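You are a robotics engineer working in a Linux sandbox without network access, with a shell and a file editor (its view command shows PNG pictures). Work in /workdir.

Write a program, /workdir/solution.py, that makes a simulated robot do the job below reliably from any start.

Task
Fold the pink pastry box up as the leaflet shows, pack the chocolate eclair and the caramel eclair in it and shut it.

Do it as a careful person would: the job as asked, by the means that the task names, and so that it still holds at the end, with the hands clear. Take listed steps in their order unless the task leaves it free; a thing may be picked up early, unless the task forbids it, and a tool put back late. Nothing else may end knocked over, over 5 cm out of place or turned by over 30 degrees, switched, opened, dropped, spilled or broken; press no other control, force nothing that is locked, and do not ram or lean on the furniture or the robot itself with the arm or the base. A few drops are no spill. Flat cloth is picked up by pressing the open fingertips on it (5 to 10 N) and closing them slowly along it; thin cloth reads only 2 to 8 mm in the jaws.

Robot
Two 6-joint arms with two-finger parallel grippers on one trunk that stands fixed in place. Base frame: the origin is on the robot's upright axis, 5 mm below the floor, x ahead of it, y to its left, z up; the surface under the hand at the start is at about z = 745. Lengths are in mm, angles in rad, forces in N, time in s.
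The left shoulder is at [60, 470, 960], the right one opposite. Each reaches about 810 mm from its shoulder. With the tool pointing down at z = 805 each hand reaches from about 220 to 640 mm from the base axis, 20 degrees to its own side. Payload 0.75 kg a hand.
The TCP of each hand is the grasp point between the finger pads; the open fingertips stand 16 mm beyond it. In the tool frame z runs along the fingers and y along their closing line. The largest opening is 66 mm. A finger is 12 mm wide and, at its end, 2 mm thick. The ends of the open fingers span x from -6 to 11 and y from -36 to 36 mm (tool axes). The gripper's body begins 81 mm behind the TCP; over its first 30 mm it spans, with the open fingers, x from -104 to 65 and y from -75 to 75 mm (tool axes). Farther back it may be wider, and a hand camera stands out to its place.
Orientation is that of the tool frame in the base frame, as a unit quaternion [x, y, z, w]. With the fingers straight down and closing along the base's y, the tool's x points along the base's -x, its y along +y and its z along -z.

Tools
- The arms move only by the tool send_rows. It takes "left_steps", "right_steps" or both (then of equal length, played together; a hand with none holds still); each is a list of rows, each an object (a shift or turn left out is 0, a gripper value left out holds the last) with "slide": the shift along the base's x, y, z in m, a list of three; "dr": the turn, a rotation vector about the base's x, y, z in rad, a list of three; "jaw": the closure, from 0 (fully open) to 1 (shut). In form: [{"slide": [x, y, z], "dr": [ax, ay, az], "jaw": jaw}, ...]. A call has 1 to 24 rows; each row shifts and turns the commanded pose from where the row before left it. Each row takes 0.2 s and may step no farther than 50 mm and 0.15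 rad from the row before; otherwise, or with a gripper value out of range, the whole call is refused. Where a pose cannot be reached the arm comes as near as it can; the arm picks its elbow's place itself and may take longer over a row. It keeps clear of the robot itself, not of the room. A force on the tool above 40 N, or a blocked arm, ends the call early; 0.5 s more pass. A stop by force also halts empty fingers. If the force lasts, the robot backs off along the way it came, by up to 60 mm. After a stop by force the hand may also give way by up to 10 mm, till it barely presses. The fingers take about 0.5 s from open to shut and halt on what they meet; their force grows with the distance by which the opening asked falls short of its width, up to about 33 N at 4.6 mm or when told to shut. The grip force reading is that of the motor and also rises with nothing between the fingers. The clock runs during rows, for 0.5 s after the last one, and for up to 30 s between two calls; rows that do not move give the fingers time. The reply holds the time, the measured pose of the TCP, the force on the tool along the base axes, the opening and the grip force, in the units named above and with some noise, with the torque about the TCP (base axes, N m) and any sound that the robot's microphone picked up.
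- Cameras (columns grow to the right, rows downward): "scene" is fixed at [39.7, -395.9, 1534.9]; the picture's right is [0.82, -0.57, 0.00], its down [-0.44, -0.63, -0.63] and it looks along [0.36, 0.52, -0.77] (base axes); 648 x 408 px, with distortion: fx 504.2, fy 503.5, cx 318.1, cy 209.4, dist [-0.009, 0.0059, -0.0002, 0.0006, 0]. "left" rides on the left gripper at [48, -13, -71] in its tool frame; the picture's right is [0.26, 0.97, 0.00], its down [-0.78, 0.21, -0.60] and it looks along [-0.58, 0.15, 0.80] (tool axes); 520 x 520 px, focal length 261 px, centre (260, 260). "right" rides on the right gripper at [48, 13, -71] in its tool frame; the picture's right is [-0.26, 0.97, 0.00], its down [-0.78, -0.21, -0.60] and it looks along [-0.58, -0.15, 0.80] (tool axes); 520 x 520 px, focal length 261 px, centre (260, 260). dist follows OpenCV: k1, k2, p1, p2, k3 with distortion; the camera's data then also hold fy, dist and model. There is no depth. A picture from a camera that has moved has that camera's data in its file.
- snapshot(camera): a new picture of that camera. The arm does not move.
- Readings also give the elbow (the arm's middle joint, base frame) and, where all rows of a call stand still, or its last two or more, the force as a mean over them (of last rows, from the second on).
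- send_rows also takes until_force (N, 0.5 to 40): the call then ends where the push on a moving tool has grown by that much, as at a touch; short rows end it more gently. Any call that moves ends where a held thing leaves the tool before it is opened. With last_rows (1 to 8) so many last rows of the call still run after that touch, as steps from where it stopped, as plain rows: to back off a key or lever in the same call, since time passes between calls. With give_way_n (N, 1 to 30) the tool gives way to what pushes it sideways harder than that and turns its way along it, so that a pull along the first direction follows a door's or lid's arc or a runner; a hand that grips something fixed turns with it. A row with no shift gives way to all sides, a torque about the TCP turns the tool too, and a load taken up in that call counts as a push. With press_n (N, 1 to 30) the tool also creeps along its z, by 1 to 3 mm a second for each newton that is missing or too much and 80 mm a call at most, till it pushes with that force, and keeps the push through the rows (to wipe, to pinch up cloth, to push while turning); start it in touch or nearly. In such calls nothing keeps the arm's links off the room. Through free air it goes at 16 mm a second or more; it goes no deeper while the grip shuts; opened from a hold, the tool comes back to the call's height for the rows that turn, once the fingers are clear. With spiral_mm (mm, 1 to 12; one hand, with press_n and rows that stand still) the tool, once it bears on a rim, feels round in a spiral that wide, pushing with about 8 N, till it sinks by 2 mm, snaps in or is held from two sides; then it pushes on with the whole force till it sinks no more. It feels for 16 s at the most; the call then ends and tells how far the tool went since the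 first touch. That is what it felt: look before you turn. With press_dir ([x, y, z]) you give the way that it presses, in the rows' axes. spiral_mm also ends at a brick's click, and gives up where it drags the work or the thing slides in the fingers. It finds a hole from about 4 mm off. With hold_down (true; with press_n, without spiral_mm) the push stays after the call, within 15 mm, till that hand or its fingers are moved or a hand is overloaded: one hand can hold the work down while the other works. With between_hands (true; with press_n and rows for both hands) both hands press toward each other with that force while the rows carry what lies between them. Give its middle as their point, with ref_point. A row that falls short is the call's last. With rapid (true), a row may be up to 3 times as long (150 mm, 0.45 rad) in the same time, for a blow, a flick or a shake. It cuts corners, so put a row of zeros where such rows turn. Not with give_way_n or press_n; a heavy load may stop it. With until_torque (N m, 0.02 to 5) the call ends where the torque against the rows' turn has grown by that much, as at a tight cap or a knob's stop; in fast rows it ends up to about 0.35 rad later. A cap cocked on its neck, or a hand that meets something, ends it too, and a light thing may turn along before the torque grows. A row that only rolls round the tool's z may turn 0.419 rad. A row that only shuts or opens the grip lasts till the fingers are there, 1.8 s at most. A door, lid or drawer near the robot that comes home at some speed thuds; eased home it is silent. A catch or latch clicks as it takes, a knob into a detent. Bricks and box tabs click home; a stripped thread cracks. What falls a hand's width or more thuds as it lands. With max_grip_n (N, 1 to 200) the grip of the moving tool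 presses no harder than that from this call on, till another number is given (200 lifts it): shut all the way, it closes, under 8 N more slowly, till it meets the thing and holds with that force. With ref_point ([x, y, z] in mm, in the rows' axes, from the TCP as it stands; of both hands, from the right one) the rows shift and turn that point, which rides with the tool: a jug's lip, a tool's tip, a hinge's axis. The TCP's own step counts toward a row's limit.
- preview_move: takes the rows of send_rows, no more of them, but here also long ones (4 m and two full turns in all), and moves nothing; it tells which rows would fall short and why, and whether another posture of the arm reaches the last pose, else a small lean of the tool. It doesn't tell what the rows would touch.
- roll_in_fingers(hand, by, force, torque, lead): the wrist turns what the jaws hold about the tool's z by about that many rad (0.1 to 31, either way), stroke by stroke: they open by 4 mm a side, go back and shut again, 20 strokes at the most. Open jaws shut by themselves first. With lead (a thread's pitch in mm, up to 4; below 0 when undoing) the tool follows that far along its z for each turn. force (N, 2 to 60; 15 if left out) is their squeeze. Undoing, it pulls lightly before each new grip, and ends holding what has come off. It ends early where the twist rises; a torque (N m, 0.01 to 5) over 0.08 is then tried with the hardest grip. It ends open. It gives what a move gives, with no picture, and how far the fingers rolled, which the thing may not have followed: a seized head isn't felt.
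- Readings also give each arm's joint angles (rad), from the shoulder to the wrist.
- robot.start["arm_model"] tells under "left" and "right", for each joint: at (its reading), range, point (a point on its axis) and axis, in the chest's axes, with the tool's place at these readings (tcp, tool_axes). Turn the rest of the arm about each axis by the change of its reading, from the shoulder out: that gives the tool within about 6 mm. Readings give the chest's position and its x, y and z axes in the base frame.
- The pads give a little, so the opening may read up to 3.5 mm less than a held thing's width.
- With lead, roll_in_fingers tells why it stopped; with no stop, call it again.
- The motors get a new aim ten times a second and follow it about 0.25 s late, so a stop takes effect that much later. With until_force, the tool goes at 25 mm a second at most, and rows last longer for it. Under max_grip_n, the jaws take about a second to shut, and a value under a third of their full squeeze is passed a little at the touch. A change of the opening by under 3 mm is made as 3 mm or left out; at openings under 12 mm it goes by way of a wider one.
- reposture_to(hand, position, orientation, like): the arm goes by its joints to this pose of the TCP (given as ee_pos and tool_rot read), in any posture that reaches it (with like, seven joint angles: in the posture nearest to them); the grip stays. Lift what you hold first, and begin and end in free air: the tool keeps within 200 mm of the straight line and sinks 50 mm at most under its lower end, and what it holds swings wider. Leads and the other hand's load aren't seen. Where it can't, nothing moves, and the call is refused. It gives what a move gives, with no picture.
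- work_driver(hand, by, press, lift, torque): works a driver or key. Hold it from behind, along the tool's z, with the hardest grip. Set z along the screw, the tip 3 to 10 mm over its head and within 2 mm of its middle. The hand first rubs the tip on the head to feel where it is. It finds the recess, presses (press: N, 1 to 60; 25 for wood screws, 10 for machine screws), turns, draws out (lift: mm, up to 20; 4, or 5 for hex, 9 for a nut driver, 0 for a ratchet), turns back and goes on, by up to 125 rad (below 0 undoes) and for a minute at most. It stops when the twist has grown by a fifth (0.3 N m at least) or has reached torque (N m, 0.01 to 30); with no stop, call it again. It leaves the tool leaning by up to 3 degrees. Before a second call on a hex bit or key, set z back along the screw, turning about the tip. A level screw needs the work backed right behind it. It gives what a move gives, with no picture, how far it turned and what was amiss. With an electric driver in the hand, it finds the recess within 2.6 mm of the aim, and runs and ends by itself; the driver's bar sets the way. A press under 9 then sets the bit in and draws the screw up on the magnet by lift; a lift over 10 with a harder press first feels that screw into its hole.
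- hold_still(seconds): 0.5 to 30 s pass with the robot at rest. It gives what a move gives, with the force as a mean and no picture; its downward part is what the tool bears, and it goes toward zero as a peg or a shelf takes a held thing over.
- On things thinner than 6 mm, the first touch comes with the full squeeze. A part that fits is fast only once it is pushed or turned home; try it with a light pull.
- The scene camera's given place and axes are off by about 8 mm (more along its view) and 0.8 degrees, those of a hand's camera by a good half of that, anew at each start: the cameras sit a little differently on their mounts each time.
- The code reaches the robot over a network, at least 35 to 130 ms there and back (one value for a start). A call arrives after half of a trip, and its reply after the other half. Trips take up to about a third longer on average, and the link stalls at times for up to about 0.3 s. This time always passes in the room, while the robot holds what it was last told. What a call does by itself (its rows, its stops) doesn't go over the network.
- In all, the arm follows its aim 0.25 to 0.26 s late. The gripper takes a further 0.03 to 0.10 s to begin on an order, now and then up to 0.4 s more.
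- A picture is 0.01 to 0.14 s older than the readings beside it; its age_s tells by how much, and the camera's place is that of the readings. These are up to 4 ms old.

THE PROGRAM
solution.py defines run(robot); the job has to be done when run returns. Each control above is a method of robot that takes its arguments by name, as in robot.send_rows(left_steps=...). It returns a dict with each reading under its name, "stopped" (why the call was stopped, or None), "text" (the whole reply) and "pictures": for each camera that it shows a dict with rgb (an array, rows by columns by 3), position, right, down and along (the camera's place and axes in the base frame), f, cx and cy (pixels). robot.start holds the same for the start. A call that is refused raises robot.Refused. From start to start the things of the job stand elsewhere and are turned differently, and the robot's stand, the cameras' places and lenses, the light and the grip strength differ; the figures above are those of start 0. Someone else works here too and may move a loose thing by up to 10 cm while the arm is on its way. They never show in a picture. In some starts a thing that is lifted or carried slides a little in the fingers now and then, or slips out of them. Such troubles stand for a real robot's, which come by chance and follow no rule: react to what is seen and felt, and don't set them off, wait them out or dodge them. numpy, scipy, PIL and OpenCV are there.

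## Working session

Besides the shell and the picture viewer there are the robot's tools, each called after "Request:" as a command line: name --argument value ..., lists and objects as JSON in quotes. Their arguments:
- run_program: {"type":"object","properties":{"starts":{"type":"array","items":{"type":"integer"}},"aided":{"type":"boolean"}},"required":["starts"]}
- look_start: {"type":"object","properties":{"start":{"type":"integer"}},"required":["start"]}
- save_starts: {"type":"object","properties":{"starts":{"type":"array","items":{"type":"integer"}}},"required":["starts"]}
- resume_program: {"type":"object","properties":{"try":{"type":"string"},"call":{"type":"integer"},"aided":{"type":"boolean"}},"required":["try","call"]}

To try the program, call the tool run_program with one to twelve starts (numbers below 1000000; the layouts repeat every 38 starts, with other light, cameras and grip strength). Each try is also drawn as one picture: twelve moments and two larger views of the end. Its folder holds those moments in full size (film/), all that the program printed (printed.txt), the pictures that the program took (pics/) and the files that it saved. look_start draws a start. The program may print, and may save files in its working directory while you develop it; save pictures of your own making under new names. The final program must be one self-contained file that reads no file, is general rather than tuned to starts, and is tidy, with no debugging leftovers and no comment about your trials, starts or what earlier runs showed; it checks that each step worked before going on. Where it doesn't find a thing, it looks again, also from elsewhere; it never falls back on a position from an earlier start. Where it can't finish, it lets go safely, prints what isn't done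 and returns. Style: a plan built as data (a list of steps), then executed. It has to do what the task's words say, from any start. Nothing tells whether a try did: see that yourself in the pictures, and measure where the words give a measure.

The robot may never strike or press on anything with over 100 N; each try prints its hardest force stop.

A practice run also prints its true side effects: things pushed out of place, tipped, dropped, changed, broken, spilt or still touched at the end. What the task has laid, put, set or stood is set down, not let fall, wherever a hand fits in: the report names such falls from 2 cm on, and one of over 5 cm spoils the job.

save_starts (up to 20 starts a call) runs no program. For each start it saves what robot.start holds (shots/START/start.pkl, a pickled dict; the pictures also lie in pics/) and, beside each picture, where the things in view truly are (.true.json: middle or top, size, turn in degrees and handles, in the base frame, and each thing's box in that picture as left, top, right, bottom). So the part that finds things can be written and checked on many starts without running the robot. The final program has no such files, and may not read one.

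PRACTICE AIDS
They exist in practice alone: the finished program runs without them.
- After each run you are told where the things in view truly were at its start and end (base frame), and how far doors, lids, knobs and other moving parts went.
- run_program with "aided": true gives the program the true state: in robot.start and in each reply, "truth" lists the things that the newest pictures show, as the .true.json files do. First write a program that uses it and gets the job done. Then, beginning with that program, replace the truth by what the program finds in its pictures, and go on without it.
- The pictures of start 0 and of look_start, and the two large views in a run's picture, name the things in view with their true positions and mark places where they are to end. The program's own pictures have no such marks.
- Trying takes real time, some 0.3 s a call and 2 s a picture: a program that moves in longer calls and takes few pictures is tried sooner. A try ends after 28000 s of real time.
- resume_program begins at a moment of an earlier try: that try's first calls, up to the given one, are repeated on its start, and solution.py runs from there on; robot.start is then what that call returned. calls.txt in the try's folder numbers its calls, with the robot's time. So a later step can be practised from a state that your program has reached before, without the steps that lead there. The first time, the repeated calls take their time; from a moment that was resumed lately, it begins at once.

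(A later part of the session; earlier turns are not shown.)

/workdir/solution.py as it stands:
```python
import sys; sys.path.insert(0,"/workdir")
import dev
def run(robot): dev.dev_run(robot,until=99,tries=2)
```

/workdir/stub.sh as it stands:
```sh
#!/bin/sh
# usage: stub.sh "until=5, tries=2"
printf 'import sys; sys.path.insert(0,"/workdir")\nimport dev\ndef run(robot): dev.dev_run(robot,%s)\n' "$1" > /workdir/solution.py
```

```bash
cd /workdir && ./stub.sh "until=99,tries=3" && rm -rf old/src_064 && cp -r src old/src_064 && cat hook.py | head -90
```

```text
import traceback
def fmt(*a): return ' '.join(' '.join(map(str,a)).split()).replace('. ',' ').replace('.]',']').replace('[ ','[').replace(' ]',']')
def pr(*a): print(fmt(*a))
SH={n:{'front':'F','back':'B','lid':'lid','flap':'flap'}.get(n) or ''.join(w[0] for w in n.split()) for n in NAMES}
ANG={}; THINGS={}; SEEN={}; D=type('D',(),dict(log=None,b=None,calls=0,n=0,shots=[]))
def absorb(r):
    for t in r.get('truth') or []:
        THINGS[t['name']]=t
        if 'now' in t: ANG[t['name'][16:].replace(' wall top',' top').replace(' wall','').replace('lid wing','wing').replace('tuck ','')]=t['now']
def true_place(z):
    t=THINGS.get('pink pastry box'); return t and (pose([*t['centre'][:2],z],rot_z(deg(t['yaw']))),t['tilt'])
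def log(*a):
    if D.log: print(fmt(*a),file=D.log)
def both(*a): pr(*a); log(*a)
def where(skip=('go','together','trace','swing','play','note','shift','run','attempt','dev_run','call','<lambda>','where','grip','wait','glance','wrapped')):
    return ' '.join(f'{f.name}:{f.lineno}' for f in traceback.extract_stack() if '/src/' in f.filename and f.name not in skip)
def pack_shot(s): return s[0],{**s[1],'rgb':cv2.imencode('.png',np.ascontiguousarray(s[1]['rgb']),[cv2.IMWRITE_PNG_COMPRESSION,1])[1]},s[2]
def unpack_shot(s): return s[0],{**s[1],'rgb':cv2.imdecode(s[1]['rgb'],1)},s[2]
def state(b,light=False):
    v={k:x for k,x in vars(b).items() if k not in('robot','rig','sighting')+(('shots','table','surveys') if light else ())}
    if 'shots' in v: v['shots']=[pack_shot(s) for s in v['shots']] if not b.table else []
    g={k:x for k,x in vars(b.rig).items() if k not in('robot','arms','loads')}; g['reply']={k:x for k,x in g['reply'].items() if k!='pictures'}
    return v,{h:dict(vars(a)) for h,a in b.rig.arms.items()},g,dict(ANG),dict(THINGS)
def restore(st,robot=None):
    b=Packer(type('R',(),{'start':pickle.load(open('/workdir/shots/0/start.pkl','rb'))})); vars(b).update(st[0]); b.robot=b.rig.robot=robot
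    b.shots=[unpack_shot(s) if s[1]['rgb'].ndim<3 else s for s in b.shots]
    for h in HANDS: vars(b.rig.arms[h]).update(st[1][h])
    b.places.pop('packing',None)
    if len(st)>2: vars(b.rig).update(st[2]); ANG.update(st[3]); THINGS.update(st[4])
    return b
class Proxy:
    def __init__(s,r): s.r=r; s.start=r.start; s.Refused=r.Refused; absorb(r.start)
    def __getattr__(s,n):
        def call(**k):
            r=getattr(s.r,n)(**k); D.calls+=1; absorb(r); return r
        return call
_note=Rig.note
def note(g,r):
    _note(g,r)
    if not D.log: return
    B=D.b.place; o=f"#{D.calls} t{r['time_s']:.0f} {where()} |"
    for h in HANDS:
        p=(inv(B)@g.tip(h))[:3,3]; e=p-(inv(B)@g.goal(h))[:3,3]; v=np.r_[g.tip(h)[:3,3],g.gap(h),g.force[h]]
        if np.abs(v-SEEN.get(h,0)).max()>1: SEEN[h]=v; o+=f" {h[0]}{p.round()} e{e.round(1)} F{(B[:3,:3].T@r[h+'_ft_force']).round(0)} g{g.gap(h):.1f}"
    t=true_place(B[2,3])
    if t:
        v=np.r_[t[0][:2,3],np.degrees(yaw_of(t[0])),t[1]]
        if np.abs(v-SEEN.get('box',0)).max()>1.5: SEEN['box']=v; o+=f" box{v.round()} d{(inv(B)@t[0])[:2,3].round()}"
    for k,v in ANG.items():
        if abs(v-SEEN.get(k,0))>2: SEEN[k]=v; o+=f' {SH[k]}={v:.0f}'
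    log(o)
    for k,v in r.items():
        if v and not k.startswith(('left_','right_','chest','stopped in')) and 'allow a turn' not in k and k not in('stops so far','text','time_s','truth','pictures','arm_model'): both(f'  #{D.calls}',where(),k,':',v)
Rig.note=note
_shoot=Bench.shoot
def shoot(b,c):
    s=_shoot(b,c)
    if D.log: pickle.dump((pack_shot(s),state(b,True),where()),open(f'shot_{D.calls:04d}.pkl','wb')); D.shots.append(D.calls)
    return s
Bench.shoot=shoot
_glance=Bench.glance
def glance(b,*a,**k):
    if not D.log: return _glance(b,*a,**k)
    D.shots=[]; before=b.place; t0=time.process_time(); ok=_glance(b,*a,**k); s=b.sighting; t=true_place(b.height)
    pickle.dump((D.shots,a,k),open(f'glance_{D.calls:04d}.pkl','wb'))
    o=f'  look#{D.calls} {where()} {time.process_time()-t0:.0f}s '
    pl=lambda T:f'{T[:2,3].round()}{np.degrees(yaw_of(T)):.0f}'
    if ok: o+=f"sh{s.share():.2f} n{s.matched.sum()} moved{pl(inv(before)@b.place)}"
    else: o+='BAD'
    if t: o+=' err'+pl(inv(t[0])@b.place)
    o+=''.join(f" {SH[n]}={v:.0f}/{ANG.get(n,np.nan):.0f}" for n,v in b.angles.items() if abs(v-ANG.get(n,v))>4)
    both(o); return ok
Bench.glance=glance
_play=Rig.play
def play(g,paths):
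    if not any(s in where() for s in getattr(D,'slow',())): return _play(g,paths)
    n=max(map(len,paths.values()))
    for i in range(0,n,D.chunk):
        _play(g,{h:p[i:i+D.chunk] for h,p in paths.items()})
        for c in D.cams: D.b.shoot(c)
Rig.play=play
def dev_run(robot,until=99,skip=(),tries=1,slow=(),chunk=2,cams=(),pre=''):
    D.slow,D.chunk,D.cams=slow,chunk,cams
    sys.stdout=open('out.txt','w',buffering=1); D.log=open('log.txt','w',buffering=1); robot=Proxy(robot); first=0
    mark=lambda r:[r['time_s'],*r['left_ee_pos'],*r['right_ee_pos']]
    if robot.start['time_s']>0:
        c=[(np.abs(vec(*json.load(open(f))[1:])-mark(robot.start)).sum(),f) for f in sorted(glob.glob('/workdir/runs/*/step_*.json'))]; f=min(c)[1]
        first=int(f[-7:-5]); D.calls=json.load(open(f))[0]; b=restore(pickle.load(open(f[:-4]+'pkl','rb')),robot); pr('resumed',min(c))
    else: b=Packer(robot)
    D.b=b; exec(pre)
```

Request:
run_program --starts '[118,121,123,124,125,126,127,128,130,131,132,135]' --aided true

```text
start 118: the program ran to its end; ended at 966 s after 506 calls; force stops 0; side effects: none; picture: runs/064_start118/film.png
truly, at the start (base frame, mm): pink pastry box middle [327.0, -14.0, 746.0], turned -89.0 degrees; chocolate eclair middle [484.0, -293.0, 761.0], turned -145.0 degrees; pink pastry box inside top [331.0, -14.0, 747.0], turned -89.0 degrees; caramel eclair middle [437.0, -232.0, 761.0], turned -141.0 degrees; pink pastry box back wall middle [406.0, -13.0, 746.0], turned to -0.0 degrees (shut 90.0, open 0.0); pink pastry box left outer wall middle [325.0, 97.0, 746.0], turned to -0.0 degrees (shut 90.0, open 0.0); pink pastry box left back ear middle [403.0, 90.0, 746.0], turned to 0.0 degrees (shut 90.0, open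 0.0); pink pastry box front wall middle [248.0, -15.0, 746.0], turned to 0.0 degrees (shut 90.0, open 0.0); pink pastry box left wall top middle [325.0, 128.0, 746.0], turned to -0.0 degrees (shut 90.0, open 0.0); pink pastry box left front ear middle [248.0, 88.0, 746.0], turned to -0.0 degrees (shut 90.0, open 0.0); pink pastry box lid middle [483.0, -12.0, 746.0], turned to -0.0 degrees (shut 90.0, open 0.0); pink pastry box right outer wall middle [328.0, -125.0, 746.0], turned to -0.0 degrees (shut 90.0, open 0.0); pink pastry box right back ear middle [406.0, -115.0, 746.0], turned to 0.0 degrees (shut 90.0, open 0.0); pink pastry box left inner wall middle [325.0, 158.0, 746.0], turned to -0.0 degrees (shut 90.0, open 0.0); pink pastry box left lid wing middle [483.0, 80.0, 746.0], turned to 0.0 degrees (shut 90.0, open 0.0); pink pastry box right front ear middle [250.0, -117.0, 746.0], turned to -0.0 degrees (shut 90.0, open 0.0)
truly, at the end (base frame, mm): pink pastry box right wall top middle [379.0, -82.0, 801.0], turned to 84.3 degrees (shut 90.0, open 0.0); pink pastry box right outer wall middle [379.0, -85.0, 773.0], turned to 89.5 degrees (shut 90.0, open 0.0); pink pastry box right inner wall middle [379.0, -78.0, 775.0], turned to 94.9 degrees (shut 90.0, open 0.0); pink pastry box right lid wing middle [380.0, -70.0, 779.0], turned to 101.2 degrees (shut 90.0, open 0.0); white eclair tray middle [460.0, -262.0, 748.0], turned 127.0 degrees; pink pastry box lid middle [381.0, -2.0, 798.0], turned to 91.5 degrees (shut 90.0, open 0.0); pink pastry box left wall top middle [383.0, 78.0, 801.0], turned to 82.3 degrees (shut 90.0, open 0.0); pink pastry box front wall middle [329.0, 0.0, 773.0], turned to 89.3 degrees (shut 90.0, open 0.0); pink pastry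 box tuck flap middle [332.0, -1.0, 772.0], turned to 88.0 degrees (shut 90.0, open 0.0); pink pastry box left outer wall middle [383.0, 82.0, 773.0], turned to 89.5 degrees (shut 90.0, open 0.0); pink pastry box left inner wall middle [383.0, 75.0, 775.0], turned to 96.9 degrees (shut 90.0, open 0.0); pink pastry box back wall middle [432.0, -3.0, 773.0], turned to 91.2 degrees (shut 90.0, open 0.0)
truly, parts that move: pink pastry box back wall turns from 90 (shut) to 0 (open) degrees: -0 at the start, -0 to 151.6 on the way, 91.2 at the end; pink pastry box left outer wall turns from 90 (shut) to 0 (open) degrees: -0 at the start, -0 to 90.5 on the way, 89.5 at the end; pink pastry box left back ear turns from 90 (shut) to 0 (open) degrees: 0 at the start, -40.6 to 148.3 on the way, 89.4 at the end; pink pastry box front wall turns from 90 (shut) to 0 (open) degrees: 0 at the start, 0 to 90.1 on the way, 89.3 at the end; pink pastry box left wall top turns from 90 (shut) to 0 (open) degrees: -0 at the start, -0 to 93.5 on the way, 82.3 at the end; pink pastry box left front ear turns from 90 (shut) to 0 (open) degrees: -0 at the start, -0 to 161 on the way, 89.4 at the end; pink pastry box lid turns from 90 (shut) to 0 (open) degrees: -0 at the start, -50.1 to 91.5 on the way, 91.5 at the end; pink pastry box right outer wall turns from 90 (shut) to 0 (open) degrees: -0 at the start, -0 to 90.5 on the way, 89.5 at the end

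start 121: the program ran to its end; ended at 1301 s after 596 calls; force stops 0; side effects: none; picture: runs/064_start121/film.png
truly, at the start (base frame, mm): pink pastry box middle [315.0, -3.0, 749.0], turned -94.0 degrees; chocolate eclair middle [449.0, -349.0, 765.0], turned 171.0 degrees; pink pastry box inside top [319.0, -3.0, 751.0], turned -94.0 degrees; caramel eclair middle [458.0, -273.0, 765.0], turned 175.0 degrees; white eclair tray middle [454.0, -311.0, 752.0], turned 83.0 degrees; pink pastry box front wall middle [237.0, 3.0, 749.0], turned to 0.0 degrees (shut 90.0, open 0.0); pink pastry box right inner wall middle [303.0, -174.0, 749.0], turned to -0.0 degrees (shut 90.0, open 0.0); pink pastry box back wall middle [394.0, -9.0, 749.0], turned to -0.0 degrees (shut 90.0, open 0.0); pink pastry box left outer wall middle [324.0, 108.0, 749.0], turned to -0.0 degrees (shut 90.0, open 0.0); pink pastry box left front ear middle [246.0, 105.0, 749.0], turned to -0.0 degrees (shut 90.0, open 0.0); pink pastry box right outer wall middle [307.0, -114.0, 749.0], turned to -0.0 degrees (shut 90.0, open 0.0); pink pastry box right front ear middle [231.0, -99.0, 749.0], turned to -0.0 degrees (shut 90.0, open 0.0); pink pastry box left wall top middle [326.0, 138.0, 749.0], turned to -0.0 degrees (shut 90.0, open 0.0); pink pastry box left back ear middle [400.0, 93.0, 749.0], turned to 0.0 degrees (shut 90.0, open 0.0); pink pastry box right back ear middle [385.0, -111.0, 749.0], turned to 0.0 degrees (shut 90.0, open 0.0); pink pastry box right wall top middle [305.0, -145.0, 749.0], turned to -0.0 degrees (shut 90.0, open 0.0)
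truly, at the end (base frame, mm): pink pastry box middle [332.0, -175.0, 749.0], turned 40.0 degrees; chocolate eclair middle [328.0, -171.0, 764.0], turned 38.0 degrees; pink pastry box inside top [330.0, -172.0, 751.0], turned 40.0 degrees; caramel eclair middle [357.0, -196.0, 764.0], turned 38.0 degrees; pink pastry box right lid wing middle [353.0, -94.0, 859.0], turned to 100.7 degrees (shut 90.0, open 0.0); pink pastry box tuck flap middle [291.0, -127.0, 914.0], turned to 69.2 degrees (shut 90.0, open 0.0); pink pastry box right wall top middle [393.0, -123.0, 805.0], turned to 84.7 degrees (shut 90.0, open 0.0); pink pastry box lid middle [289.0, -124.0, 852.0], turned to -17.5 degrees (shut 90.0, open 0.0); pink pastry box right inner wall middle [390.0, -126.0, 778.0], turned to 94.5 degrees (shut 90.0, open 0.0); pink pastry box right outer wall middle [396.0, -121.0, 777.0], turned to 89.5 degrees (shut 90.0, open 0.0); pink pastry box front wall middle [366.0, -214.0, 777.0], turned to 89.9 degrees (shut 90.0, open 0.0); pink pastry box left lid wing middle [249.0, -182.0, 859.0], turned to 102.9 degrees (shut 90.0, open 0.0); pink pastry box back wall middle [299.0, -136.0, 777.0], turned to 89.6 degrees (shut 90.0, open 0.0); pink pastry box left wall top middle [271.0, -227.0, 805.0], turned to 80.6 degrees (shut 90.0, open 0.0); pink pastry box left inner wall middle [274.0, -225.0, 779.0], turned to 98.6 degrees (shut 90.0, open 0.0); pink pastry box left front ear middle [290.0, -249.0, 776.0], turned to 89.4 degrees (shut 90.0, open 0.0)
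truly, parts that move: pink pastry box front wall turns from 90 (shut) to 0 (open) degrees: 0 at the start, 0 to 89.9 on the way, 89.9 at the end; pink pastry box right inner wall turns from 90 (shut) to 0 (open) degrees: -0 at the start, -0 to 109.2 on the way, 94.5 at the end; pink pastry box back wall turns from 90 (shut) to 0 (open) degrees: -0 at the start, -0 to 151.3 on the way, 89.6 at the end; pink pastry box left outer wall turns from 90 (shut) to 0 (open) degrees: -0 at the start, -0 to 90.5 on the way, 89.6 at the end; pink pastry box left front ear turns from 90 (shut) to 0 (open) degrees: -0 at the start, -0 to 156.7 on the way, 89.4 at the end; pink pastry box right outer wall turns from 90 (shut) to 0 (open) degrees: -0 at the start, -0 to 90.6 on the way, 89.5 at the end; pink pastry box right front ear turns from 90 (shut) to 0 (open) degrees: -0 at the start, -15.5 to 167 on the way, 89.4 at the end; pink pastry box left wall top turns from 90 (shut) to 0 (open) degrees: -0 at the start, -0 to 90.3 on the way, 80.6 at the end

start 123: the program ran to its end; ended at 973 s after 533 calls; force stops 0; side effects: none; picture: runs/064_start123/film.png
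truly, at the start (base frame, mm): pink pastry box middle [315.0, 76.0, 746.0], turned -109.0 degrees; chocolate eclair middle [531.0, -178.0, 761.0], turned 28.0 degrees; pink pastry box inside top [319.0, 75.0, 748.0], turned -109.0 degrees; caramel eclair middle [569.0, -244.0, 761.0], turned 32.0 degrees; pink pastry box back wall middle [390.0, 51.0, 746.0], turned to -0.0 degrees (shut 90.0, open 0.0); pink pastry box left outer wall middle [351.0, 181.0, 746.0], turned to -0.0 degrees (shut 90.0, open 0.0); pink pastry box left back ear middle [422.0, 148.0, 746.0], turned to 0.0 degrees (shut 90.0, open 0.0); pink pastry box front wall middle [241.0, 102.0, 746.0], turned to 0.0 degrees (shut 90.0, open 0.0); pink pastry box left wall top middle [361.0, 211.0, 746.0], turned to -0.0 degrees (shut 90.0, open 0.0); pink pastry box left front ear middle [275.0, 198.0, 746.0], turned to -0.0 degrees (shut 90.0, open 0.0); pink pastry box right outer wall middle [279.0, -29.0, 746.0], turned to -0.0 degrees (shut 90.0, open 0.0); pink pastry box right back ear middle [355.0, -46.0, 746.0], turned to 0.0 degrees (shut 90.0, open 0.0); pink pastry box lid middle [463.0, 26.0, 746.0], turned to -0.0 degrees (shut 90.0, open 0.0); pink pastry box left lid wing middle [493.0, 112.0, 746.0], turned to 0.0 degrees (shut 90.0, open 0.0); pink pastry box left inner wall middle [371.0, 239.0, 746.0], turned to -0.0 degrees (shut 90.0, open 0.0); pink pastry box right front ear middle [209.0, 5.0, 746.0], turned to -0.0 degrees (shut 90.0, open 0.0)
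truly, at the end (base frame, mm): pink pastry box right wall top middle [374.0, -84.0, 801.0], turned to 85.8 degrees (shut 90.0, open 0.0); pink pastry box right outer wall middle [374.0, -88.0, 774.0], turned to 89.5 degrees (shut 90.0, open 0.0); pink pastry box right inner wall middle [374.0, -80.0, 775.0], turned to 93.4 degrees (shut 90.0, open 0.0); pink pastry box right lid wing middle [375.0, -72.0, 779.0], turned to 100.9 degrees (shut 90.0, open 0.0); pink pastry box lid middle [377.0, -4.0, 799.0], turned to 91.5 degrees (shut 90.0, open 0.0); pink pastry box left wall top middle [379.0, 76.0, 801.0], turned to 87.5 degrees (shut 90.0, open 0.0); pink pastry box front wall middle [325.0, -2.0, 773.0], turned to 89.3 degrees (shut 90.0, open 0.0); pink pastry box tuck flap middle [328.0, -3.0, 772.0], turned to 88.0 degrees (shut 90.0, open 0.0); pink pastry box left outer wall middle [379.0, 79.0, 774.0], turned to 89.5 degrees (shut 90.0, open 0.0); pink pastry box left inner wall middle [379.0, 72.0, 775.0], turned to 91.7 degrees (shut 90.0, open 0.0); pink pastry box back wall middle [427.0, -6.0, 774.0], turned to 91.2 degrees (shut 90.0, open 0.0); white eclair tray middle [551.0, -210.0, 749.0], turned -61.0 degrees; leaflet middle [716.0, 201.0, 877.0], turned -84.0 degrees
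truly, parts that move: pink pastry box back wall turns from 90 (shut) to 0 (open) degrees: -0 at the start, -0 to 150.4 on the way, 91.2 at the end; pink pastry box left outer wall turns from 90 (shut) to 0 (open) degrees: -0 at the start, -0 to 90.5 on the way, 89.5 at the end; pink pastry box left back ear turns from 90 (shut) to 0 (open) degrees: 0 at the start, -35.7 to 148.3 on the way, 89.4 at the end; pink pastry box front wall turns from 90 (shut) to 0 (open) degrees: 0 at the start, 0 to 90 on the way, 89.3 at the end; pink pastry box left wall top turns from 90 (shut) to 0 (open) degrees: -0 at the start, -0 to 97.3 on the way, 87.5 at the end; pink pastry box left front ear turns from 90 (shut) to 0 (open) degrees: -0 at the start, -0 to 157.8 on the way, 89.4 at the end; pink pastry box right outer wall turns from 90 (shut) to 0 (open) degrees: -0 at the start, -0 to 90.5 on the way, 89.5 at the end; pink pastry box right back ear turns from 90 (shut) to 0 (open) degrees: 0 at the start, -35.7 to 152.4 on the way, 89.4 at the end

start 124: the program ran to its end; ended at 957 s after 530 calls; force stops 0; side effects: none; picture: runs/064_start124/film.png
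truly, at the start (base frame, mm): pink pastry box middle [372.0, 142.0, 742.0], turned -129.0 degrees; chocolate eclair middle [352.0, -241.0, 757.0], turned 94.0 degrees; pink pastry box inside top [375.0, 139.0, 743.0], turned -129.0 degrees; caramel eclair middle [428.0, -234.0, 757.0], turned 98.0 degrees; white eclair tray middle [390.0, -237.0, 744.0], turned 6.0 degrees; pink pastry box right front ear middle [247.0, 111.0, 742.0], turned to -0.0 degrees (shut 90.0, open 0.0); pink pastry box right outer wall middle [302.0, 55.0, 742.0], turned to -0.0 degrees (shut 90.0, open 0.0); pink pastry box right wall top middle [282.0, 31.0, 742.0], turned to -0.0 degrees (shut 90.0, open 0.0); pink pastry box right inner wall middle [264.0, 8.0, 742.0], turned to -0.0 degrees (shut 90.0, open 0.0); pink pastry box front wall middle [311.0, 191.0, 742.0], turned to 0.0 degrees (shut 90.0, open 0.0); pink pastry box right back ear middle [368.0, 13.0, 742.0], turned to 0.0 degrees (shut 90.0, open 0.0); pink pastry box right lid wing middle [436.0, -29.0, 742.0], turned to 0.0 degrees (shut 90.0, open 0.0); pink pastry box back wall middle [433.0, 92.0, 742.0], turned to -0.0 degrees (shut 90.0, open 0.0); pink pastry box left front ear middle [376.0, 270.0, 742.0], turned to -0.0 degrees (shut 90.0, open 0.0); pink pastry box left outer wall middle [442.0, 228.0, 742.0], turned to -0.0 degrees (shut 90.0, open 0.0); pink pastry box lid middle [493.0, 43.0, 742.0], turned to -0.0 degrees (shut 90.0, open 0.0)
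truly, at the end (base frame, mm): pink pastry box right wall top middle [384.0, -79.0, 798.0], turned to 80.2 degrees (shut 90.0, open 0.0); white eclair tray middle [390.0, -237.0, 744.0], turned 6.0 degrees; pink pastry box right outer wall middle [383.0, -83.0, 770.0], turned to 89.6 degrees (shut 90.0, open 0.0); pink pastry box right inner wall middle [384.0, -76.0, 771.0], turned to 98.9 degrees (shut 90.0, open 0.0); pink pastry box right lid wing middle [385.0, -67.0, 775.0], turned to 101.0 degrees (shut 90.0, open 0.0); pink pastry box lid middle [385.0, 1.0, 795.0], turned to 91.5 degrees (shut 90.0, open 0.0); pink pastry box left wall top middle [386.0, 81.0, 797.0], turned to 85.0 degrees (shut 90.0, open 0.0); pink pastry box front wall middle [333.0, 2.0, 769.0], turned to 89.2 degrees (shut 90.0, open 0.0); pink pastry box tuck flap middle [336.0, 2.0, 768.0], turned to 88.0 degrees (shut 90.0, open 0.0); pink pastry box left outer wall middle [386.0, 84.0, 770.0], turned to 89.5 degrees (shut 90.0, open 0.0); pink pastry box left inner wall middle [386.0, 77.0, 771.0], turned to 94.2 degrees (shut 90.0, open 0.0); pink pastry box back wall middle [436.0, 0.0, 770.0], turned to 91.2 degrees (shut 90.0, open 0.0)
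truly, parts that move: pink pastry box right front ear turns from 90 (shut) to 0 (open) degrees: -0 at the start, -9.2 to 158.6 on the way, 89.4 at the end; pink pastry box right outer wall turns from 90 (shut) to 0 (open) degrees: -0 at the start, -0 to 90.5 on the way, 89.6 at the end; pink pastry box right wall top turns from 90 (shut) to 0 (open) degrees: -0 at the start, -0.1 to 91.9 on the way, 80.2 at the end; pink pastry box right inner wall turns from 90 (shut) to 0 (open) degrees: -0 at the start, -0 to 109.6 on the way, 98.9 at the end; pink pastry box front wall turns from 90 (shut) to 0 (open) degrees: 0 at the start, 0 to 90.3 on the way, 89.2 at the end; pink pastry box right back ear turns from 90 (shut) to 0 (open) degrees: 0 at the start, -33.1 to 148.8 on the way, 89.5 at the end; pink pastry box right lid wing turns from 90 (shut) to 0 (open) degrees: 0 at the start, 0 to 172 on the way, 101 at the end; pink pastry box back wall turns from 90 (shut) to 0 (open) degrees: -0 at the start, -0 to 149.7 on the way, 91.2 at the end

start 125: the program ran to its end; ended at 1000 s after 548 calls; force stops 0; side effects: none; picture: runs/064_start125/film.png
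truly, at the start (base frame, mm): pink pastry box middle [326.0, 160.0, 749.0], turned -91.0 degrees; chocolate eclair middle [424.0, -129.0, 765.0], turned 16.0 degrees; pink pastry box inside top [330.0, 160.0, 751.0], turned -91.0 degrees; caramel eclair middle [448.0, -201.0, 765.0], turned 20.0 degrees; white eclair tray middle [436.0, -165.0, 752.0], turned -72.0 degrees; pink pastry box right inner wall middle [322.0, -11.0, 749.0], turned to -0.0 degrees (shut 90.0, open 0.0); pink pastry box front wall middle [247.0, 162.0, 749.0], turned to 0.0 degrees (shut 90.0, open 0.0); pink pastry box right wall top middle [323.0, 19.0, 749.0], turned to -0.0 degrees (shut 90.0, open 0.0); pink pastry box back wall middle [405.0, 159.0, 749.0], turned to -0.0 degrees (shut 90.0, open 0.0); pink pastry box left outer wall middle [328.0, 271.0, 749.0], turned to -0.0 degrees (shut 90.0, open 0.0); pink pastry box right outer wall middle [323.0, 49.0, 749.0], turned to -0.0 degrees (shut 90.0, open 0.0); pink pastry box left front ear middle [250.0, 264.0, 749.0], turned to -0.0 degrees (shut 90.0, open 0.0); pink pastry box right front ear middle [246.0, 60.0, 749.0], turned to -0.0 degrees (shut 90.0, open 0.0); pink pastry box left back ear middle [405.0, 261.0, 749.0], turned to 0.0 degrees (shut 90.0, open 0.0); pink pastry box right back ear middle [401.0, 57.0, 749.0], turned to 0.0 degrees (shut 90.0, open 0.0); pink pastry box left wall top middle [328.0, 302.0, 749.0], turned to -0.0 degrees (shut 90.0, open 0.0)
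truly, at the end (base frame, mm): pink pastry box right wall top middle [381.0, -45.0, 804.0], turned to 91.9 degrees (shut 90.0, open 0.0); pink pastry box left wall top middle [388.0, 116.0, 805.0], turned to 87.3 degrees (shut 90.0, open 0.0); white eclair tray middle [438.0, -165.0, 752.0], turned -71.0 degrees; pink pastry box right outer wall middle [381.0, -48.0, 777.0], turned to 89.5 degrees (shut 90.0, open 0.0); pink pastry box right inner wall middle [382.0, -41.0, 778.0], turned to 87.3 degrees (shut 90.0, open 0.0); pink pastry box right lid wing middle [383.0, -33.0, 783.0], turned to 101.0 degrees (shut 90.0, open 0.0); pink pastry box left outer wall middle [388.0, 119.0, 777.0], turned to 89.5 degrees (shut 90.0, open 0.0); pink pastry box lid middle [385.0, 35.0, 802.0], turned to 91.4 degrees (shut 90.0, open 0.0); pink pastry box front wall middle [333.0, 38.0, 777.0], turned to 89.3 degrees (shut 90.0, open 0.0); pink pastry box back wall middle [436.0, 33.0, 777.0], turned to 91.2 degrees (shut 90.0, open 0.0)
truly, parts that move: pink pastry box right inner wall turns from 90 (shut) to 0 (open) degrees: -0 at the start, -0 to 109.4 on the way, 87.3 at the end; pink pastry box front wall turns from 90 (shut) to 0 (open) degrees: 0 at the start, 0 to 90.1 on the way, 89.3 at the end; pink pastry box right wall top turns from 90 (shut) to 0 (open) degrees: -0 at the start, -0 to 98.2 on the way, 91.9 at the end; pink pastry box back wall turns from 90 (shut) to 0 (open) degrees: -0 at the start, -0 to 150.5 on the way, 91.2 at the end; pink pastry box left outer wall turns from 90 (shut) to 0 (open) degrees: -0 at the start, -0 to 90.5 on the way, 89.5 at the end; pink pastry box right outer wall turns from 90 (shut) to 0 (open) degrees: -0 at the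 start, -0 to 90.5 on the way, 89.5 at the end; pink pastry box left front ear turns from 90 (shut) to 0 (open) degrees: -0 at the start, -0 to 160.7 on the way, 89.4 at the end; pink pastry box right front ear turns from 90 (shut) to 0 (open) degrees: -0 at the start, -6.4 to 161.9 on the way, 89.4 at the end

start 126: the program ran to its end; ended at 1048 s after 555 calls; force stops 0; side effects: none; picture: runs/064_start126/film.png
truly, at the start (base frame, mm): pink pastry box middle [396.0, 128.0, 744.0], turned -127.0 degrees; chocolate eclair middle [510.0, -221.0, 760.0], turned -114.0 degrees; pink pastry box inside top [399.0, 126.0, 746.0], turned -127.0 degrees; caramel eclair middle [439.0, -193.0, 760.0], turned -110.0 degrees; pink pastry box right outer wall middle [330.0, 39.0, 744.0], turned to -0.0 degrees (shut 90.0, open 0.0); pink pastry box front wall middle [333.0, 175.0, 744.0], turned to 0.0 degrees (shut 90.0, open 0.0); pink pastry box right front ear middle [273.0, 92.0, 744.0], turned to -0.0 degrees (shut 90.0, open 0.0); pink pastry box right wall top middle [311.0, 14.0, 744.0], turned to -0.0 degrees (shut 90.0, open 0.0); pink pastry box right back ear middle [397.0, 0.0, 744.0], turned to 0.0 degrees (shut 90.0, open 0.0); pink pastry box back wall middle [459.0, 81.0, 744.0], turned to -0.0 degrees (shut 90.0, open 0.0); pink pastry box right inner wall middle [293.0, -10.0, 744.0], turned to -0.0 degrees (shut 90.0, open 0.0); white eclair tray middle [474.0, -207.0, 747.0], turned 158.0 degrees; pink pastry box left front ear middle [395.0, 257.0, 744.0], turned to -0.0 degrees (shut 90.0, open 0.0); pink pastry box right lid wing middle [467.0, -39.0, 744.0], turned to 0.0 degrees (shut 90.0, open 0.0); pink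 pastry box left outer wall middle [462.0, 217.0, 744.0], turned to -0.0 degrees (shut 90.0, open 0.0); pink pastry box left back ear middle [519.0, 164.0, 744.0], turned to 0.0 degrees (shut 90.0, open 0.0)
truly, at the end (base frame, mm): pink pastry box right wall top middle [386.0, -64.0, 800.0], turned to 87.1 degrees (shut 90.0, open 0.0); pink pastry box right outer wall middle [386.0, -67.0, 772.0], turned to 89.5 degrees (shut 90.0, open 0.0); pink pastry box right inner wall middle [386.0, -60.0, 773.0], turned to 92.2 degrees (shut 90.0, open 0.0); pink pastry box right lid wing middle [387.0, -52.0, 778.0], turned to 101.1 degrees (shut 90.0, open 0.0); pink pastry box left wall top middle [394.0, 96.0, 800.0], turned to 88.0 degrees (shut 90.0, open 0.0); white eclair tray middle [473.0, -208.0, 747.0], turned 157.0 degrees; pink pastry box left outer wall middle [394.0, 100.0, 772.0], turned to 89.5 degrees (shut 90.0, open 0.0); pink pastry box lid middle [390.0, 16.0, 797.0], turned to 91.5 degrees (shut 90.0, open 0.0); pink pastry box front wall middle [338.0, 19.0, 772.0], turned to 89.3 degrees (shut 90.0, open 0.0); pink pastry box tuck flap middle [341.0, 18.0, 771.0], turned to 88.0 degrees (shut 90.0, open 0.0); pink pastry box back wall middle [441.0, 14.0, 772.0], turned to 91.1 degrees (shut 90.0, open 0.0)
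truly, parts that move: pink pastry box right outer wall turns from 90 (shut) to 0 (open) degrees: -0 at the start, -0 to 90.5 on the way, 89.5 at the end; pink pastry box front wall turns from 90 (shut) to 0 (open) degrees: 0 at the start, 0 to 90.4 on the way, 89.3 at the end; pink pastry box right front ear turns from 90 (shut) to 0 (open) degrees: -0 at the start, -10.7 to 159.8 on the way, 89.4 at the end; pink pastry box right wall top turns from 90 (shut) to 0 (open) degrees: -0 at the start, -0 to 87.2 on the way, 87.1 at the end; pink pastry box right back ear turns from 90 (shut) to 0 (open) degrees: 0 at the start, -39.6 to 154.4 on the way, 89.4 at the end; pink pastry box back wall turns from 90 (shut) to 0 (open) degrees: -0 at the start, -0 to 151.3 on the way, 91.1 at the end; pink pastry box right inner wall turns from 90 (shut) to 0 (open) degrees: -0 at the start, -0 to 109.5 on the way, 92.2 at the end; pink pastry box left front ear turns from 90 (shut) to 0 (open) degrees: -0 at the start, -0 to 158.6 on the way, 89.4 at the end

start 127: the program ran to its end; ended at 921 s after 507 calls; force stops 0; side effects: none; picture: runs/064_start127/film.png
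truly, at the start (base frame, mm): pink pastry box middle [406.0, 127.0, 739.0], turned -123.0 degrees; chocolate eclair middle [344.0, -253.0, 754.0], turned 175.0 degrees; pink pastry box inside top [409.0, 125.0, 741.0], turned -123.0 degrees; caramel eclair middle [348.0, -177.0, 754.0], turned 179.0 degrees; white eclair tray middle [346.0, -214.0, 742.0], turned 87.0 degrees; pink pastry box right front ear middle [285.0, 83.0, 739.0], turned to -0.0 degrees (shut 90.0, open 0.0); pink pastry box right inner wall middle [313.0, -17.0, 739.0], turned to 0.0 degrees (shut 90.0, open 0.0); pink pastry box right outer wall middle [346.0, 34.0, 739.0], turned to -0.0 degrees (shut 90.0, open 0.0); pink pastry box right wall top middle [329.0, 8.0, 739.0], turned to -0.0 degrees (shut 90.0, open 0.0); pink pastry box front wall middle [339.0, 170.0, 739.0], turned to -0.0 degrees (shut 90.0, open 0.0); pink pastry box right back ear middle [415.0, -1.0, 739.0], turned to 0.0 degrees (shut 90.0, open 0.0); pink pastry box right lid wing middle [488.0, -35.0, 739.0], turned to 0.0 degrees (shut 90.0, open 0.0); pink pastry box back wall middle [472.0, 84.0, 739.0], turned to -0.0 degrees (shut 90.0, open 0.0); pink pastry box left front ear middle [396.0, 255.0, 739.0], turned to -0.0 degrees (shut 90.0, open 0.0); pink pastry box left outer wall middle [466.0, 221.0, 739.0], turned to -0.0 degrees (shut 90.0, open 0.0); pink pastry box left wall top middle [482.0, 247.0, 739.0], turned to -0.0 degrees (shut 90.0, open 0.0)
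truly, at the end (base frame, mm): pink pastry box right wall top middle [380.0, -86.0, 795.0], turned to 83.7 degrees (shut 90.0, open 0.0); white eclair tray middle [346.0, -214.0, 742.0], turned 87.0 degrees; pink pastry box right outer wall middle [380.0, -89.0, 767.0], turned to 89.5 degrees (shut 90.0, open 0.0); pink pastry box right inner wall middle [380.0, -82.0, 768.0], turned to 95.5 degrees (shut 90.0, open 0.0); pink pastry box right lid wing middle [381.0, -74.0, 772.0], turned to 101.3 degrees (shut 90.0, open 0.0); pink pastry box lid middle [383.0, -6.0, 792.0], turned to 91.5 degrees (shut 90.0, open 0.0); pink pastry box left wall top middle [386.0, 75.0, 794.0], turned to 85.8 degrees (shut 90.0, open 0.0); pink pastry box front wall middle [331.0, -4.0, 766.0], turned to 89.3 degrees (shut 90.0, open 0.0); pink pastry box tuck flap middle [334.0, -4.0, 765.0], turned to 88.0 degrees (shut 90.0, open 0.0); pink pastry box left outer wall middle [386.0, 78.0, 767.0], turned to 89.5 degrees (shut 90.0, open 0.0); pink pastry box left inner wall middle [386.0, 71.0, 768.0], turned to 93.4 degrees (shut 90.0, open 0.0); pink pastry box back wall middle [434.0, -7.0, 767.0], turned to 91.2 degrees (shut 90.0, open 0.0)
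truly, parts that move: pink pastry box right front ear turns from 90 (shut) to 0 (open) degrees: -0 at the start, -9.1 to 153.6 on the way, 89.4 at the end; pink pastry box right inner wall turns from 90 (shut) to 0 (open) degrees: 0 at the start, 0 to 108.3 on the way, 95.5 at the end; pink pastry box right outer wall turns from 90 (shut) to 0 (open) degrees: -0 at the start, -0.4 to 90.5 on the way, 89.5 at the end; pink pastry box right wall top turns from 90 (shut) to 0 (open) degrees: -0 at the start, -0 to 98.3 on the way, 83.7 at the end; pink pastry box front wall turns from 90 (shut) to 0 (open) degrees: -0 at the start, -0 to 90 on the way, 89.3 at the end; pink pastry box right back ear turns from 90 (shut) to 0 (open) degrees: 0 at the start, -37.5 to 154 on the way, 89.4 at the end; pink pastry box right lid wing turns from 90 (shut) to 0 (open) degrees: 0 at the start, 0 to 172 on the way, 101.3 at the end; pink pastry box back wall turns from 90 (shut) to 0 (open) degrees: -0 at the start, -0.5 to 150.9 on the way, 91.2 at the end

start 128: the program ran to its end; ended at 899 s after 500 calls; force stops 0; side effects: none; picture: runs/064_start128/film.png
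truly, at the start (base frame, mm): pink pastry box middle [385.0, 98.0, 747.0], turned -72.0 degrees; chocolate eclair middle [413.0, -218.0, 763.0], turned -101.0 degrees; pink pastry box inside top [389.0, 99.0, 749.0], turned -72.0 degrees; caramel eclair middle [338.0, -207.0, 762.0], turned -97.0 degrees; pink pastry box left front ear middle [279.0, 171.0, 747.0], turned to -0.0 degrees (shut 90.0, open 0.0); pink pastry box front wall middle [310.0, 74.0, 747.0], turned to 0.0 degrees (shut 90.0, open 0.0); pink pastry box left outer wall middle [350.0, 204.0, 747.0], turned to -0.0 degrees (shut 90.0, open 0.0); white eclair tray middle [375.0, -212.0, 750.0], turned 171.0 degrees; pink pastry box left wall top middle [341.0, 233.0, 747.0], turned to -0.0 degrees (shut 90.0, open 0.0); pink pastry box left inner wall middle [331.0, 261.0, 747.0], turned to -0.0 degrees (shut 90.0, open 0.0); pink pastry box right front ear middle [343.0, -23.0, 747.0], turned to -0.0 degrees (shut 90.0, open 0.0); pink pastry box left back ear middle [427.0, 220.0, 747.0], turned to 0.0 degrees (shut 90.0, open 0.0); pink pastry box back wall middle [460.0, 123.0, 747.0], turned to -0.0 degrees (shut 90.0, open 0.0); pink pastry box right inner wall middle [439.0, -65.0, 747.0], turned to -0.0 degrees (shut 90.0, open 0.0); pink pastry box right wall top middle [429.0, -37.0, 747.0], turned to -0.0 degrees (shut 90.0, open 0.0); pink pastry box right outer wall middle [420.0, -7.0, 747.0], turned to -0.0 degrees (shut 90.0, open 0.0)
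truly, at the end (base frame, mm): pink pastry box right wall top middle [379.0, -85.0, 802.0], turned to 92.0 degrees (shut 90.0, open 0.0); white eclair tray middle [375.0, -213.0, 750.0], turned 171.0 degrees; pink pastry box right outer wall middle [379.0, -88.0, 775.0], turned to 89.5 degrees (shut 90.0, open 0.0); pink pastry box right inner wall middle [379.0, -81.0, 775.0], turned to 87.2 degrees (shut 90.0, open 0.0); pink pastry box right lid wing middle [380.0, -73.0, 780.0], turned to 100.9 degrees (shut 90.0, open 0.0); pink pastry box lid middle [382.0, -4.0, 800.0], turned to 91.5 degrees (shut 90.0, open 0.0); pink pastry box left wall top middle [384.0, 76.0, 803.0], turned to 87.0 degrees (shut 90.0, open 0.0); pink pastry box front wall middle [330.0, -3.0, 774.0], turned to 89.3 degrees (shut 90.0, open 0.0); pink pastry box tuck flap middle [333.0, -3.0, 774.0], turned to 88.0 degrees (shut 90.0, open 0.0); pink pastry box left outer wall middle [384.0, 79.0, 775.0], turned to 89.5 degrees (shut 90.0, open 0.0); pink pastry box left inner wall middle [384.0, 72.0, 776.0], turned to 92.2 degrees (shut 90.0, open 0.0); pink pastry box back wall middle [432.0, -6.0, 775.0], turned to 91.2 degrees (shut 90.0, open 0.0)
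truly, parts that move: pink pastry box left front ear turns from 90 (shut) to 0 (open) degrees: -0 at the start, -0 to 158.2 on the way, 89.4 at the end; pink pastry box front wall turns from 90 (shut) to 0 (open) degrees: 0 at the start, 0 to 90.9 on the way, 89.3 at the end; pink pastry box left outer wall turns from 90 (shut) to 0 (open) degrees: -0 at the start, -0 to 90.5 on the way, 89.5 at the end; pink pastry box left wall top turns from 90 (shut) to 0 (open) degrees: -0 at the start, -0 to 98 on the way, 87 at the end; pink pastry box left inner wall turns from 90 (shut) to 0 (open) degrees: -0 at the start, -0 to 109 on the way, 92.2 at the end; pink pastry box right front ear turns from 90 (shut) to 0 (open) degrees: -0 at the start, -1.4 to 154.9 on the way, 89.4 at the end; pink pastry box left back ear turns from 90 (shut) to 0 (open) degrees: 0 at the start, -39 to 149.1 on the way, 89.4 at the end; pink pastry box back wall turns from 90 (shut) to 0 (open) degrees: -0 at the start, -0 to 151.3 on the way, 91.2 at the end

start 130: the program ran to its end; ended at 990 s after 535 calls; force stops 0; side effects: none; picture: runs/064_start130/film.png
truly, at the start (base frame, mm): pink pastry box middle [322.0, 110.0, 749.0], turned -81.0 degrees; chocolate eclair middle [480.0, -167.0, 764.0], turned 134.0 degrees; pink pastry box inside top [326.0, 111.0, 750.0], turned -81.0 degrees; caramel eclair middle [532.0, -112.0, 764.0], turned 138.0 degrees; pink pastry box right inner wall middle [350.0, -59.0, 749.0], turned to -0.0 degrees (shut 90.0, open 0.0); pink pastry box back wall middle [400.0, 123.0, 749.0], turned to -0.0 degrees (shut 90.0, open 0.0); pink pastry box left outer wall middle [304.0, 220.0, 749.0], turned to -0.0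 degrees (shut 90.0, open 0.0); pink pastry box left back ear middle [382.0, 224.0, 749.0], turned to 0.0 degrees (shut 90.0, open 0.0); pink pastry box front wall middle [245.0, 98.0, 749.0], turned to 0.0 degrees (shut 90.0, open 0.0); pink pastry box right wall top middle [345.0, -30.0, 749.0], turned to -0.0 degrees (shut 90.0, open 0.0); pink pastry box left wall top middle [299.0, 250.0, 749.0], turned to -0.0 degrees (shut 90.0, open 0.0); pink pastry box left front ear middle [229.0, 199.0, 749.0], turned to -0.0 degrees (shut 90.0, open 0.0); pink pastry box right outer wall middle [340.0, 1.0, 749.0], turned to -0.0 degrees (shut 90.0, open 0.0); pink pastry box right back ear middle [415.0, 22.0, 749.0], turned to 0.0 degrees (shut 90.0, open 0.0); pink pastry box lid middle [477.0, 135.0, 749.0], turned to -0.0 degrees (shut 90.0, open 0.0); pink pastry box right front ear middle [262.0, -3.0, 749.0], turned to -0.0 degrees (shut 90.0, open 0.0)
truly, at the end (base frame, mm): pink pastry box right wall top middle [382.0, -47.0, 804.0], turned to 83.9 degrees (shut 90.0, open 0.0); pink pastry box left wall top middle [392.0, 113.0, 804.0], turned to 85.5 degrees (shut 90.0, open 0.0); pink pastry box right outer wall middle [382.0, -50.0, 776.0], turned to 89.5 degrees (shut 90.0, open 0.0); pink pastry box right inner wall middle [382.0, -43.0, 778.0], turned to 95.3 degrees (shut 90.0, open 0.0); pink pastry box right lid wing middle [384.0, -35.0, 782.0], turned to 100.9 degrees (shut 90.0, open 0.0); pink pastry box left outer wall middle [392.0, 117.0, 776.0], turned to 89.5 degrees (shut 90.0, open 0.0); pink pastry box left inner wall middle [392.0, 109.0, 778.0], turned to 93.7 degrees (shut 90.0, open 0.0); pink pastry box left lid wing middle [392.0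, 100.0, 782.0], turned to 103.2 degrees (shut 90.0, open 0.0); white eclair tray middle [507.0, -135.0, 751.0], turned 47.0 degrees; pink pastry box lid middle [388.0, 33.0, 801.0], turned to 91.5 degrees (shut 90.0, open 0.0); pink pastry box front wall middle [335.0, 36.0, 776.0], turned to 89.3 degrees (shut 90.0, open 0.0); pink pastry box tuck flap middle [338.0, 36.0, 775.0], turned to 88.0 degrees (shut 90.0, open 0.0); pink pastry box back wall middle [438.0, 30.0, 776.0], turned to 91.1 degrees (shut 90.0, open 0.0)
truly, parts that move: pink pastry box right inner wall turns from 90 (shut) to 0 (open) degrees: -0 at the start, -0.1 to 109.2 on the way, 95.3 at the end; pink pastry box back wall turns from 90 (shut) to 0 (open) degrees: -0 at the start, -0 to 148.8 on the way, 91.1 at the end; pink pastry box left outer wall turns from 90 (shut) to 0 (open) degrees: -0 at the start, -0 to 90.6 on the way, 89.5 at the end; pink pastry box left back ear turns from 90 (shut) to 0 (open) degrees: 0 at the start, -29.3 to 151.1 on the way, 89.4 at the end; pink pastry box front wall turns from 90 (shut) to 0 (open) degrees: 0 at the start, 0 to 90 on the way, 89.3 at the end; pink pastry box right wall top turns from 90 (shut) to 0 (open) degrees: -0 at the start, -0 to 98.1 on the way, 83.9 at the end; pink pastry box left wall top turns from 90 (shut) to 0 (open) degrees: -0 at the start, -0 to 89.7 on the way, 85.5 at the end; pink pastry box left front ear turns from 90 (shut) to 0 (open) degrees: -0 at the start, -0 to 160.2 on the way, 89.4 at the end

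start 131: the program ran to its end; ended at 928 s after 508 calls; force stops 0; side effects: none; picture: runs/064_start131/film.png
truly, at the start (base frame, mm): pink pastry box middle [386.0, 147.0, 748.0], turned -75.0 degrees; chocolate eclair middle [409.0, -290.0, 763.0], turned 84.0 degrees; pink pastry box inside top [390.0, 148.0, 749.0], turned -75.0 degrees; caramel eclair middle [484.0, -295.0, 763.0], turned 88.0 degrees; pink pastry box front wall middle [310.0, 126.0, 748.0], turned to 0.0 degrees (shut 90.0, open 0.0); pink pastry box right front ear middle [339.0, 28.0, 748.0], turned to -0.0 degrees (shut 90.0, open 0.0); pink pastry box left front ear middle [284.0, 225.0, 748.0], turned to -0.0 degrees (shut 90.0, open 0.0); pink pastry box right outer wall middle [416.0, 40.0, 748.0], turned to -0.0 degrees (shut 90.0, open 0.0); pink pastry box right wall top middle [424.0, 11.0, 748.0], turned to -0.0 degrees (shut 90.0, open 0.0); pink pastry box left outer wall middle [357.0, 254.0, 748.0], turned to -0.0 degrees (shut 90.0, open 0.0); pink pastry box right inner wall middle [432.0, -18.0, 748.0], turned to -0.0 degrees (shut 90.0, open 0.0); pink pastry box back wall middle [462.0, 169.0, 748.0], turned to -0.0 degrees (shut 90.0, open 0.0); pink pastry box left wall top middle [348.0, 284.0, 748.0], turned to -0.0 degrees (shut 90.0, open 0.0); pink pastry box right back ear middle [488.0, 69.0, 748.0], turned to 0.0 degrees (shut 90.0, open 0.0); pink pastry box left inner wall middle [340.0, 313.0, 748.0], turned to -0.0 degrees (shut 90.0, open 0.0); pink pastry box left back ear middle [434.0, 267.0, 748.0], turned to 0.0 degrees (shut 90.0, open 0.0)
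truly, at the end (base frame, mm): pink pastry box right wall top middle [381.0, -82.0, 803.0], turned to 88.4 degrees (shut 90.0, open 0.0); pink pastry box right outer wall middle [381.0, -85.0, 776.0], turned to 89.5 degrees (shut 90.0, open 0.0); pink pastry box right inner wall middle [381.0, -78.0, 777.0], turned to 90.9 degrees (shut 90.0, open 0.0); pink pastry box right lid wing middle [382.0, -70.0, 781.0], turned to 100.9 degrees (shut 90.0, open 0.0); white eclair tray middle [447.0, -293.0, 750.0], turned -4.0 degrees; pink pastry box lid middle [384.0, -2.0, 801.0], turned to 91.5 degrees (shut 90.0, open 0.0); pink pastry box left wall top middle [387.0, 79.0, 803.0], turned to 92.6 degrees (shut 90.0, open 0.0); pink pastry box front wall middle [332.0, 0.0, 775.0], turned to 89.3 degrees (shut 90.0, open 0.0); pink pastry box tuck flap middle [335.0, 0.0, 774.0], turned to 88.0 degrees (shut 90.0, open 0.0); pink pastry box left outer wall middle [387.0, 82.0, 776.0], turned to 89.5 degrees (shut 90.0, open 0.0); pink pastry box left inner wall middle [386.0, 75.0, 776.0], turned to 86.7 degrees (shut 90.0, open 0.0); pink pastry box left lid wing middle [387.0, 66.0, 781.0], turned to 103.3 degrees (shut 90.0, open 0.0); pink pastry box back wall middle [435.0, -3.0, 776.0], turned to 91.2 degrees (shut 90.0, open 0.0)
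truly, parts that move: pink pastry box front wall turns from 90 (shut) to 0 (open) degrees: 0 at the start, 0 to 89.7 on the way, 89.3 at the end; pink pastry box right front ear turns from 90 (shut) to 0 (open) degrees: -0 at the start, -7.3 to 161.5 on the way, 89.4 at the end; pink pastry box left front ear turns from 90 (shut) to 0 (open) degrees: -0 at the start, -0 to 159.7 on the way, 89.4 at the end; pink pastry box right outer wall turns from 90 (shut) to 0 (open) degrees: -0 at the start, -0 to 90.5 on the way, 89.5 at the end; pink pastry box right wall top turns from 90 (shut) to 0 (open) degrees: -0 at the start, -0 to 98.3 on the way, 88.4 at the end; pink pastry box left outer wall turns from 90 (shut) to 0 (open) degrees: -0 at the start, -0 to 90.5 on the way, 89.5 at the end; pink pastry box right inner wall turns from 90 (shut) to 0 (open) degrees: -0 at the start, -0 to 108.2 on the way, 90.9 at the end; pink pastry box back wall turns from 90 (shut) to 0 (open) degrees: -0 at the start, -0 to 149.6 on the way, 91.2 at the end

start 132: the program ran to its end; ended at 1047 s after 569 calls; force stops 0; side effects: none; picture: runs/064_start132/film.png
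truly, at the start (base frame, mm): pink pastry box middle [311.0, 150.0, 733.0], turned -66.0 degrees; chocolate eclair middle [435.0, -331.0, 749.0], turned -90.0 degrees; pink pastry box inside top [315.0, 151.0, 735.0], turned -66.0 degrees; caramel eclair middle [359.0, -333.0, 748.0], turned -86.0 degrees; pink pastry box right outer wall middle [357.0, 49.0, 733.0], turned to -0.0 degrees (shut 90.0, open 0.0); pink pastry box right wall top middle [370.0, 21.0, 733.0], turned to -0.0 degrees (shut 90.0, open 0.0); pink pastry box right back ear middle [424.0, 89.0, 733.0], turned to 0.0 degrees (shut 90.0, open 0.0); pink pastry box right front ear middle [283.0, 25.0, 733.0], turned to -0.0 degrees (shut 90.0, open 0.0); pink pastry box right inner wall middle [382.0, -7.0, 733.0], turned to -0.0 degrees (shut 90.0, open 0.0); pink pastry box back wall middle [383.0, 183.0, 733.0], turned to -0.0 degrees (shut 90.0, open 0.0); pink pastry box front wall middle [239.0, 117.0, 733.0], turned to 0.0 degrees (shut 90.0, open 0.0); white eclair tray middle [397.0, -332.0, 736.0], turned -178.0 degrees; pink pastry box right lid wing middle [492.0, 131.0, 733.0], turned to 0.0 degrees (shut 90.0, open 0.0); pink pastry box lid middle [453.0, 215.0, 733.0], turned to -0.0 degrees (shut 90.0, open 0.0); pink pastry box left outer wall middle [265.0, 251.0, 733.0], turned to -0.0 degrees (shut 90.0, open 0.0); pink pastry box left back ear middle [339.0, 275.0, 733.0], turned to 0.0 degrees (shut 90.0, open 0.0)
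truly, at the end (base frame, mm): pink pastry box middle [413.0, -11.0, 733.0], turned -89.0 degrees; chocolate eclair middle [436.0, -12.0, 748.0], turned -88.0 degrees; pink pastry box inside top [417.0, -11.0, 735.0], turned -89.0 degrees; caramel eclair middle [395.0, -16.0, 747.0], turned -87.0 degrees; pink pastry box right lid wing middle [413.0, -79.0, 805.0], turned to 101.2 degrees (shut 90.0, open 0.0); pink pastry box tuck flap middle [363.0, -12.0, 847.0], turned to 49.8 degrees (shut 90.0, open 0.0); pink pastry box right wall top middle [414.0, -91.0, 789.0], turned to 85.7 degrees (shut 90.0, open 0.0); pink pastry box right outer wall middle [414.0, -95.0, 761.0], turned to 89.5 degrees (shut 90.0, open 0.0); pink pastry box lid middle [425.0, -11.0, 820.0], turned to 49.2 degrees (shut 90.0, open 0.0); white eclair tray middle [397.0, -332.0, 736.0], turned -178.0 degrees; pink pastry box left lid wing middle [411.0, 56.0, 806.0], turned to 103.3 degrees (shut 90.0, open 0.0); pink pastry box left wall top middle [411.0, 69.0, 789.0], turned to 81.3 degrees (shut 90.0, open 0.0); pink pastry box front wall middle [362.0, -12.0, 760.0], turned to 90.5 degrees (shut 90.0, open 0.0); pink pastry box left outer wall middle [411.0, 72.0, 761.0], turned to 89.6 degrees (shut 90.0, open 0.0); leaflet middle [644.0, 293.0, 864.0], turned -77.0 degrees
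truly, parts that move: pink pastry box right outer wall turns from 90 (shut) to 0 (open) degrees: -0 at the start, -0 to 90.5 on the way, 89.5 at the end; pink pastry box right wall top turns from 90 (shut) to 0 (open) degrees: -0 at the start, -0 to 90.9 on the way, 85.7 at the end; pink pastry box right back ear turns from 90 (shut) to 0 (open) degrees: 0 at the start, -59.2 to 159.2 on the way, 89.4 at the end; pink pastry box right front ear turns from 90 (shut) to 0 (open) degrees: -0 at the start, -6.7 to 157.2 on the way, 89.4 at the end; pink pastry box right inner wall turns from 90 (shut) to 0 (open) degrees: -0 at the start, -0 to 110.1 on the way, 93.5 at the end; pink pastry box back wall turns from 90 (shut) to 0 (open) degrees: -0 at the start, -0 to 156.8 on the way, 91.2 at the end; pink pastry box front wall turns from 90 (shut) to 0 (open) degrees: 0 at the start, 0 to 90.5 on the way, 90.5 at the end; pink pastry box right lid wing turns from 90 (shut) to 0 (open) degrees: 0 at the start, 0 to 172 on the way, 101.2 at the end

start 135: the program ran to its end; ended at 296 s after 168 calls; force stops 0; side effects: none; picture: runs/064_start135/film.png
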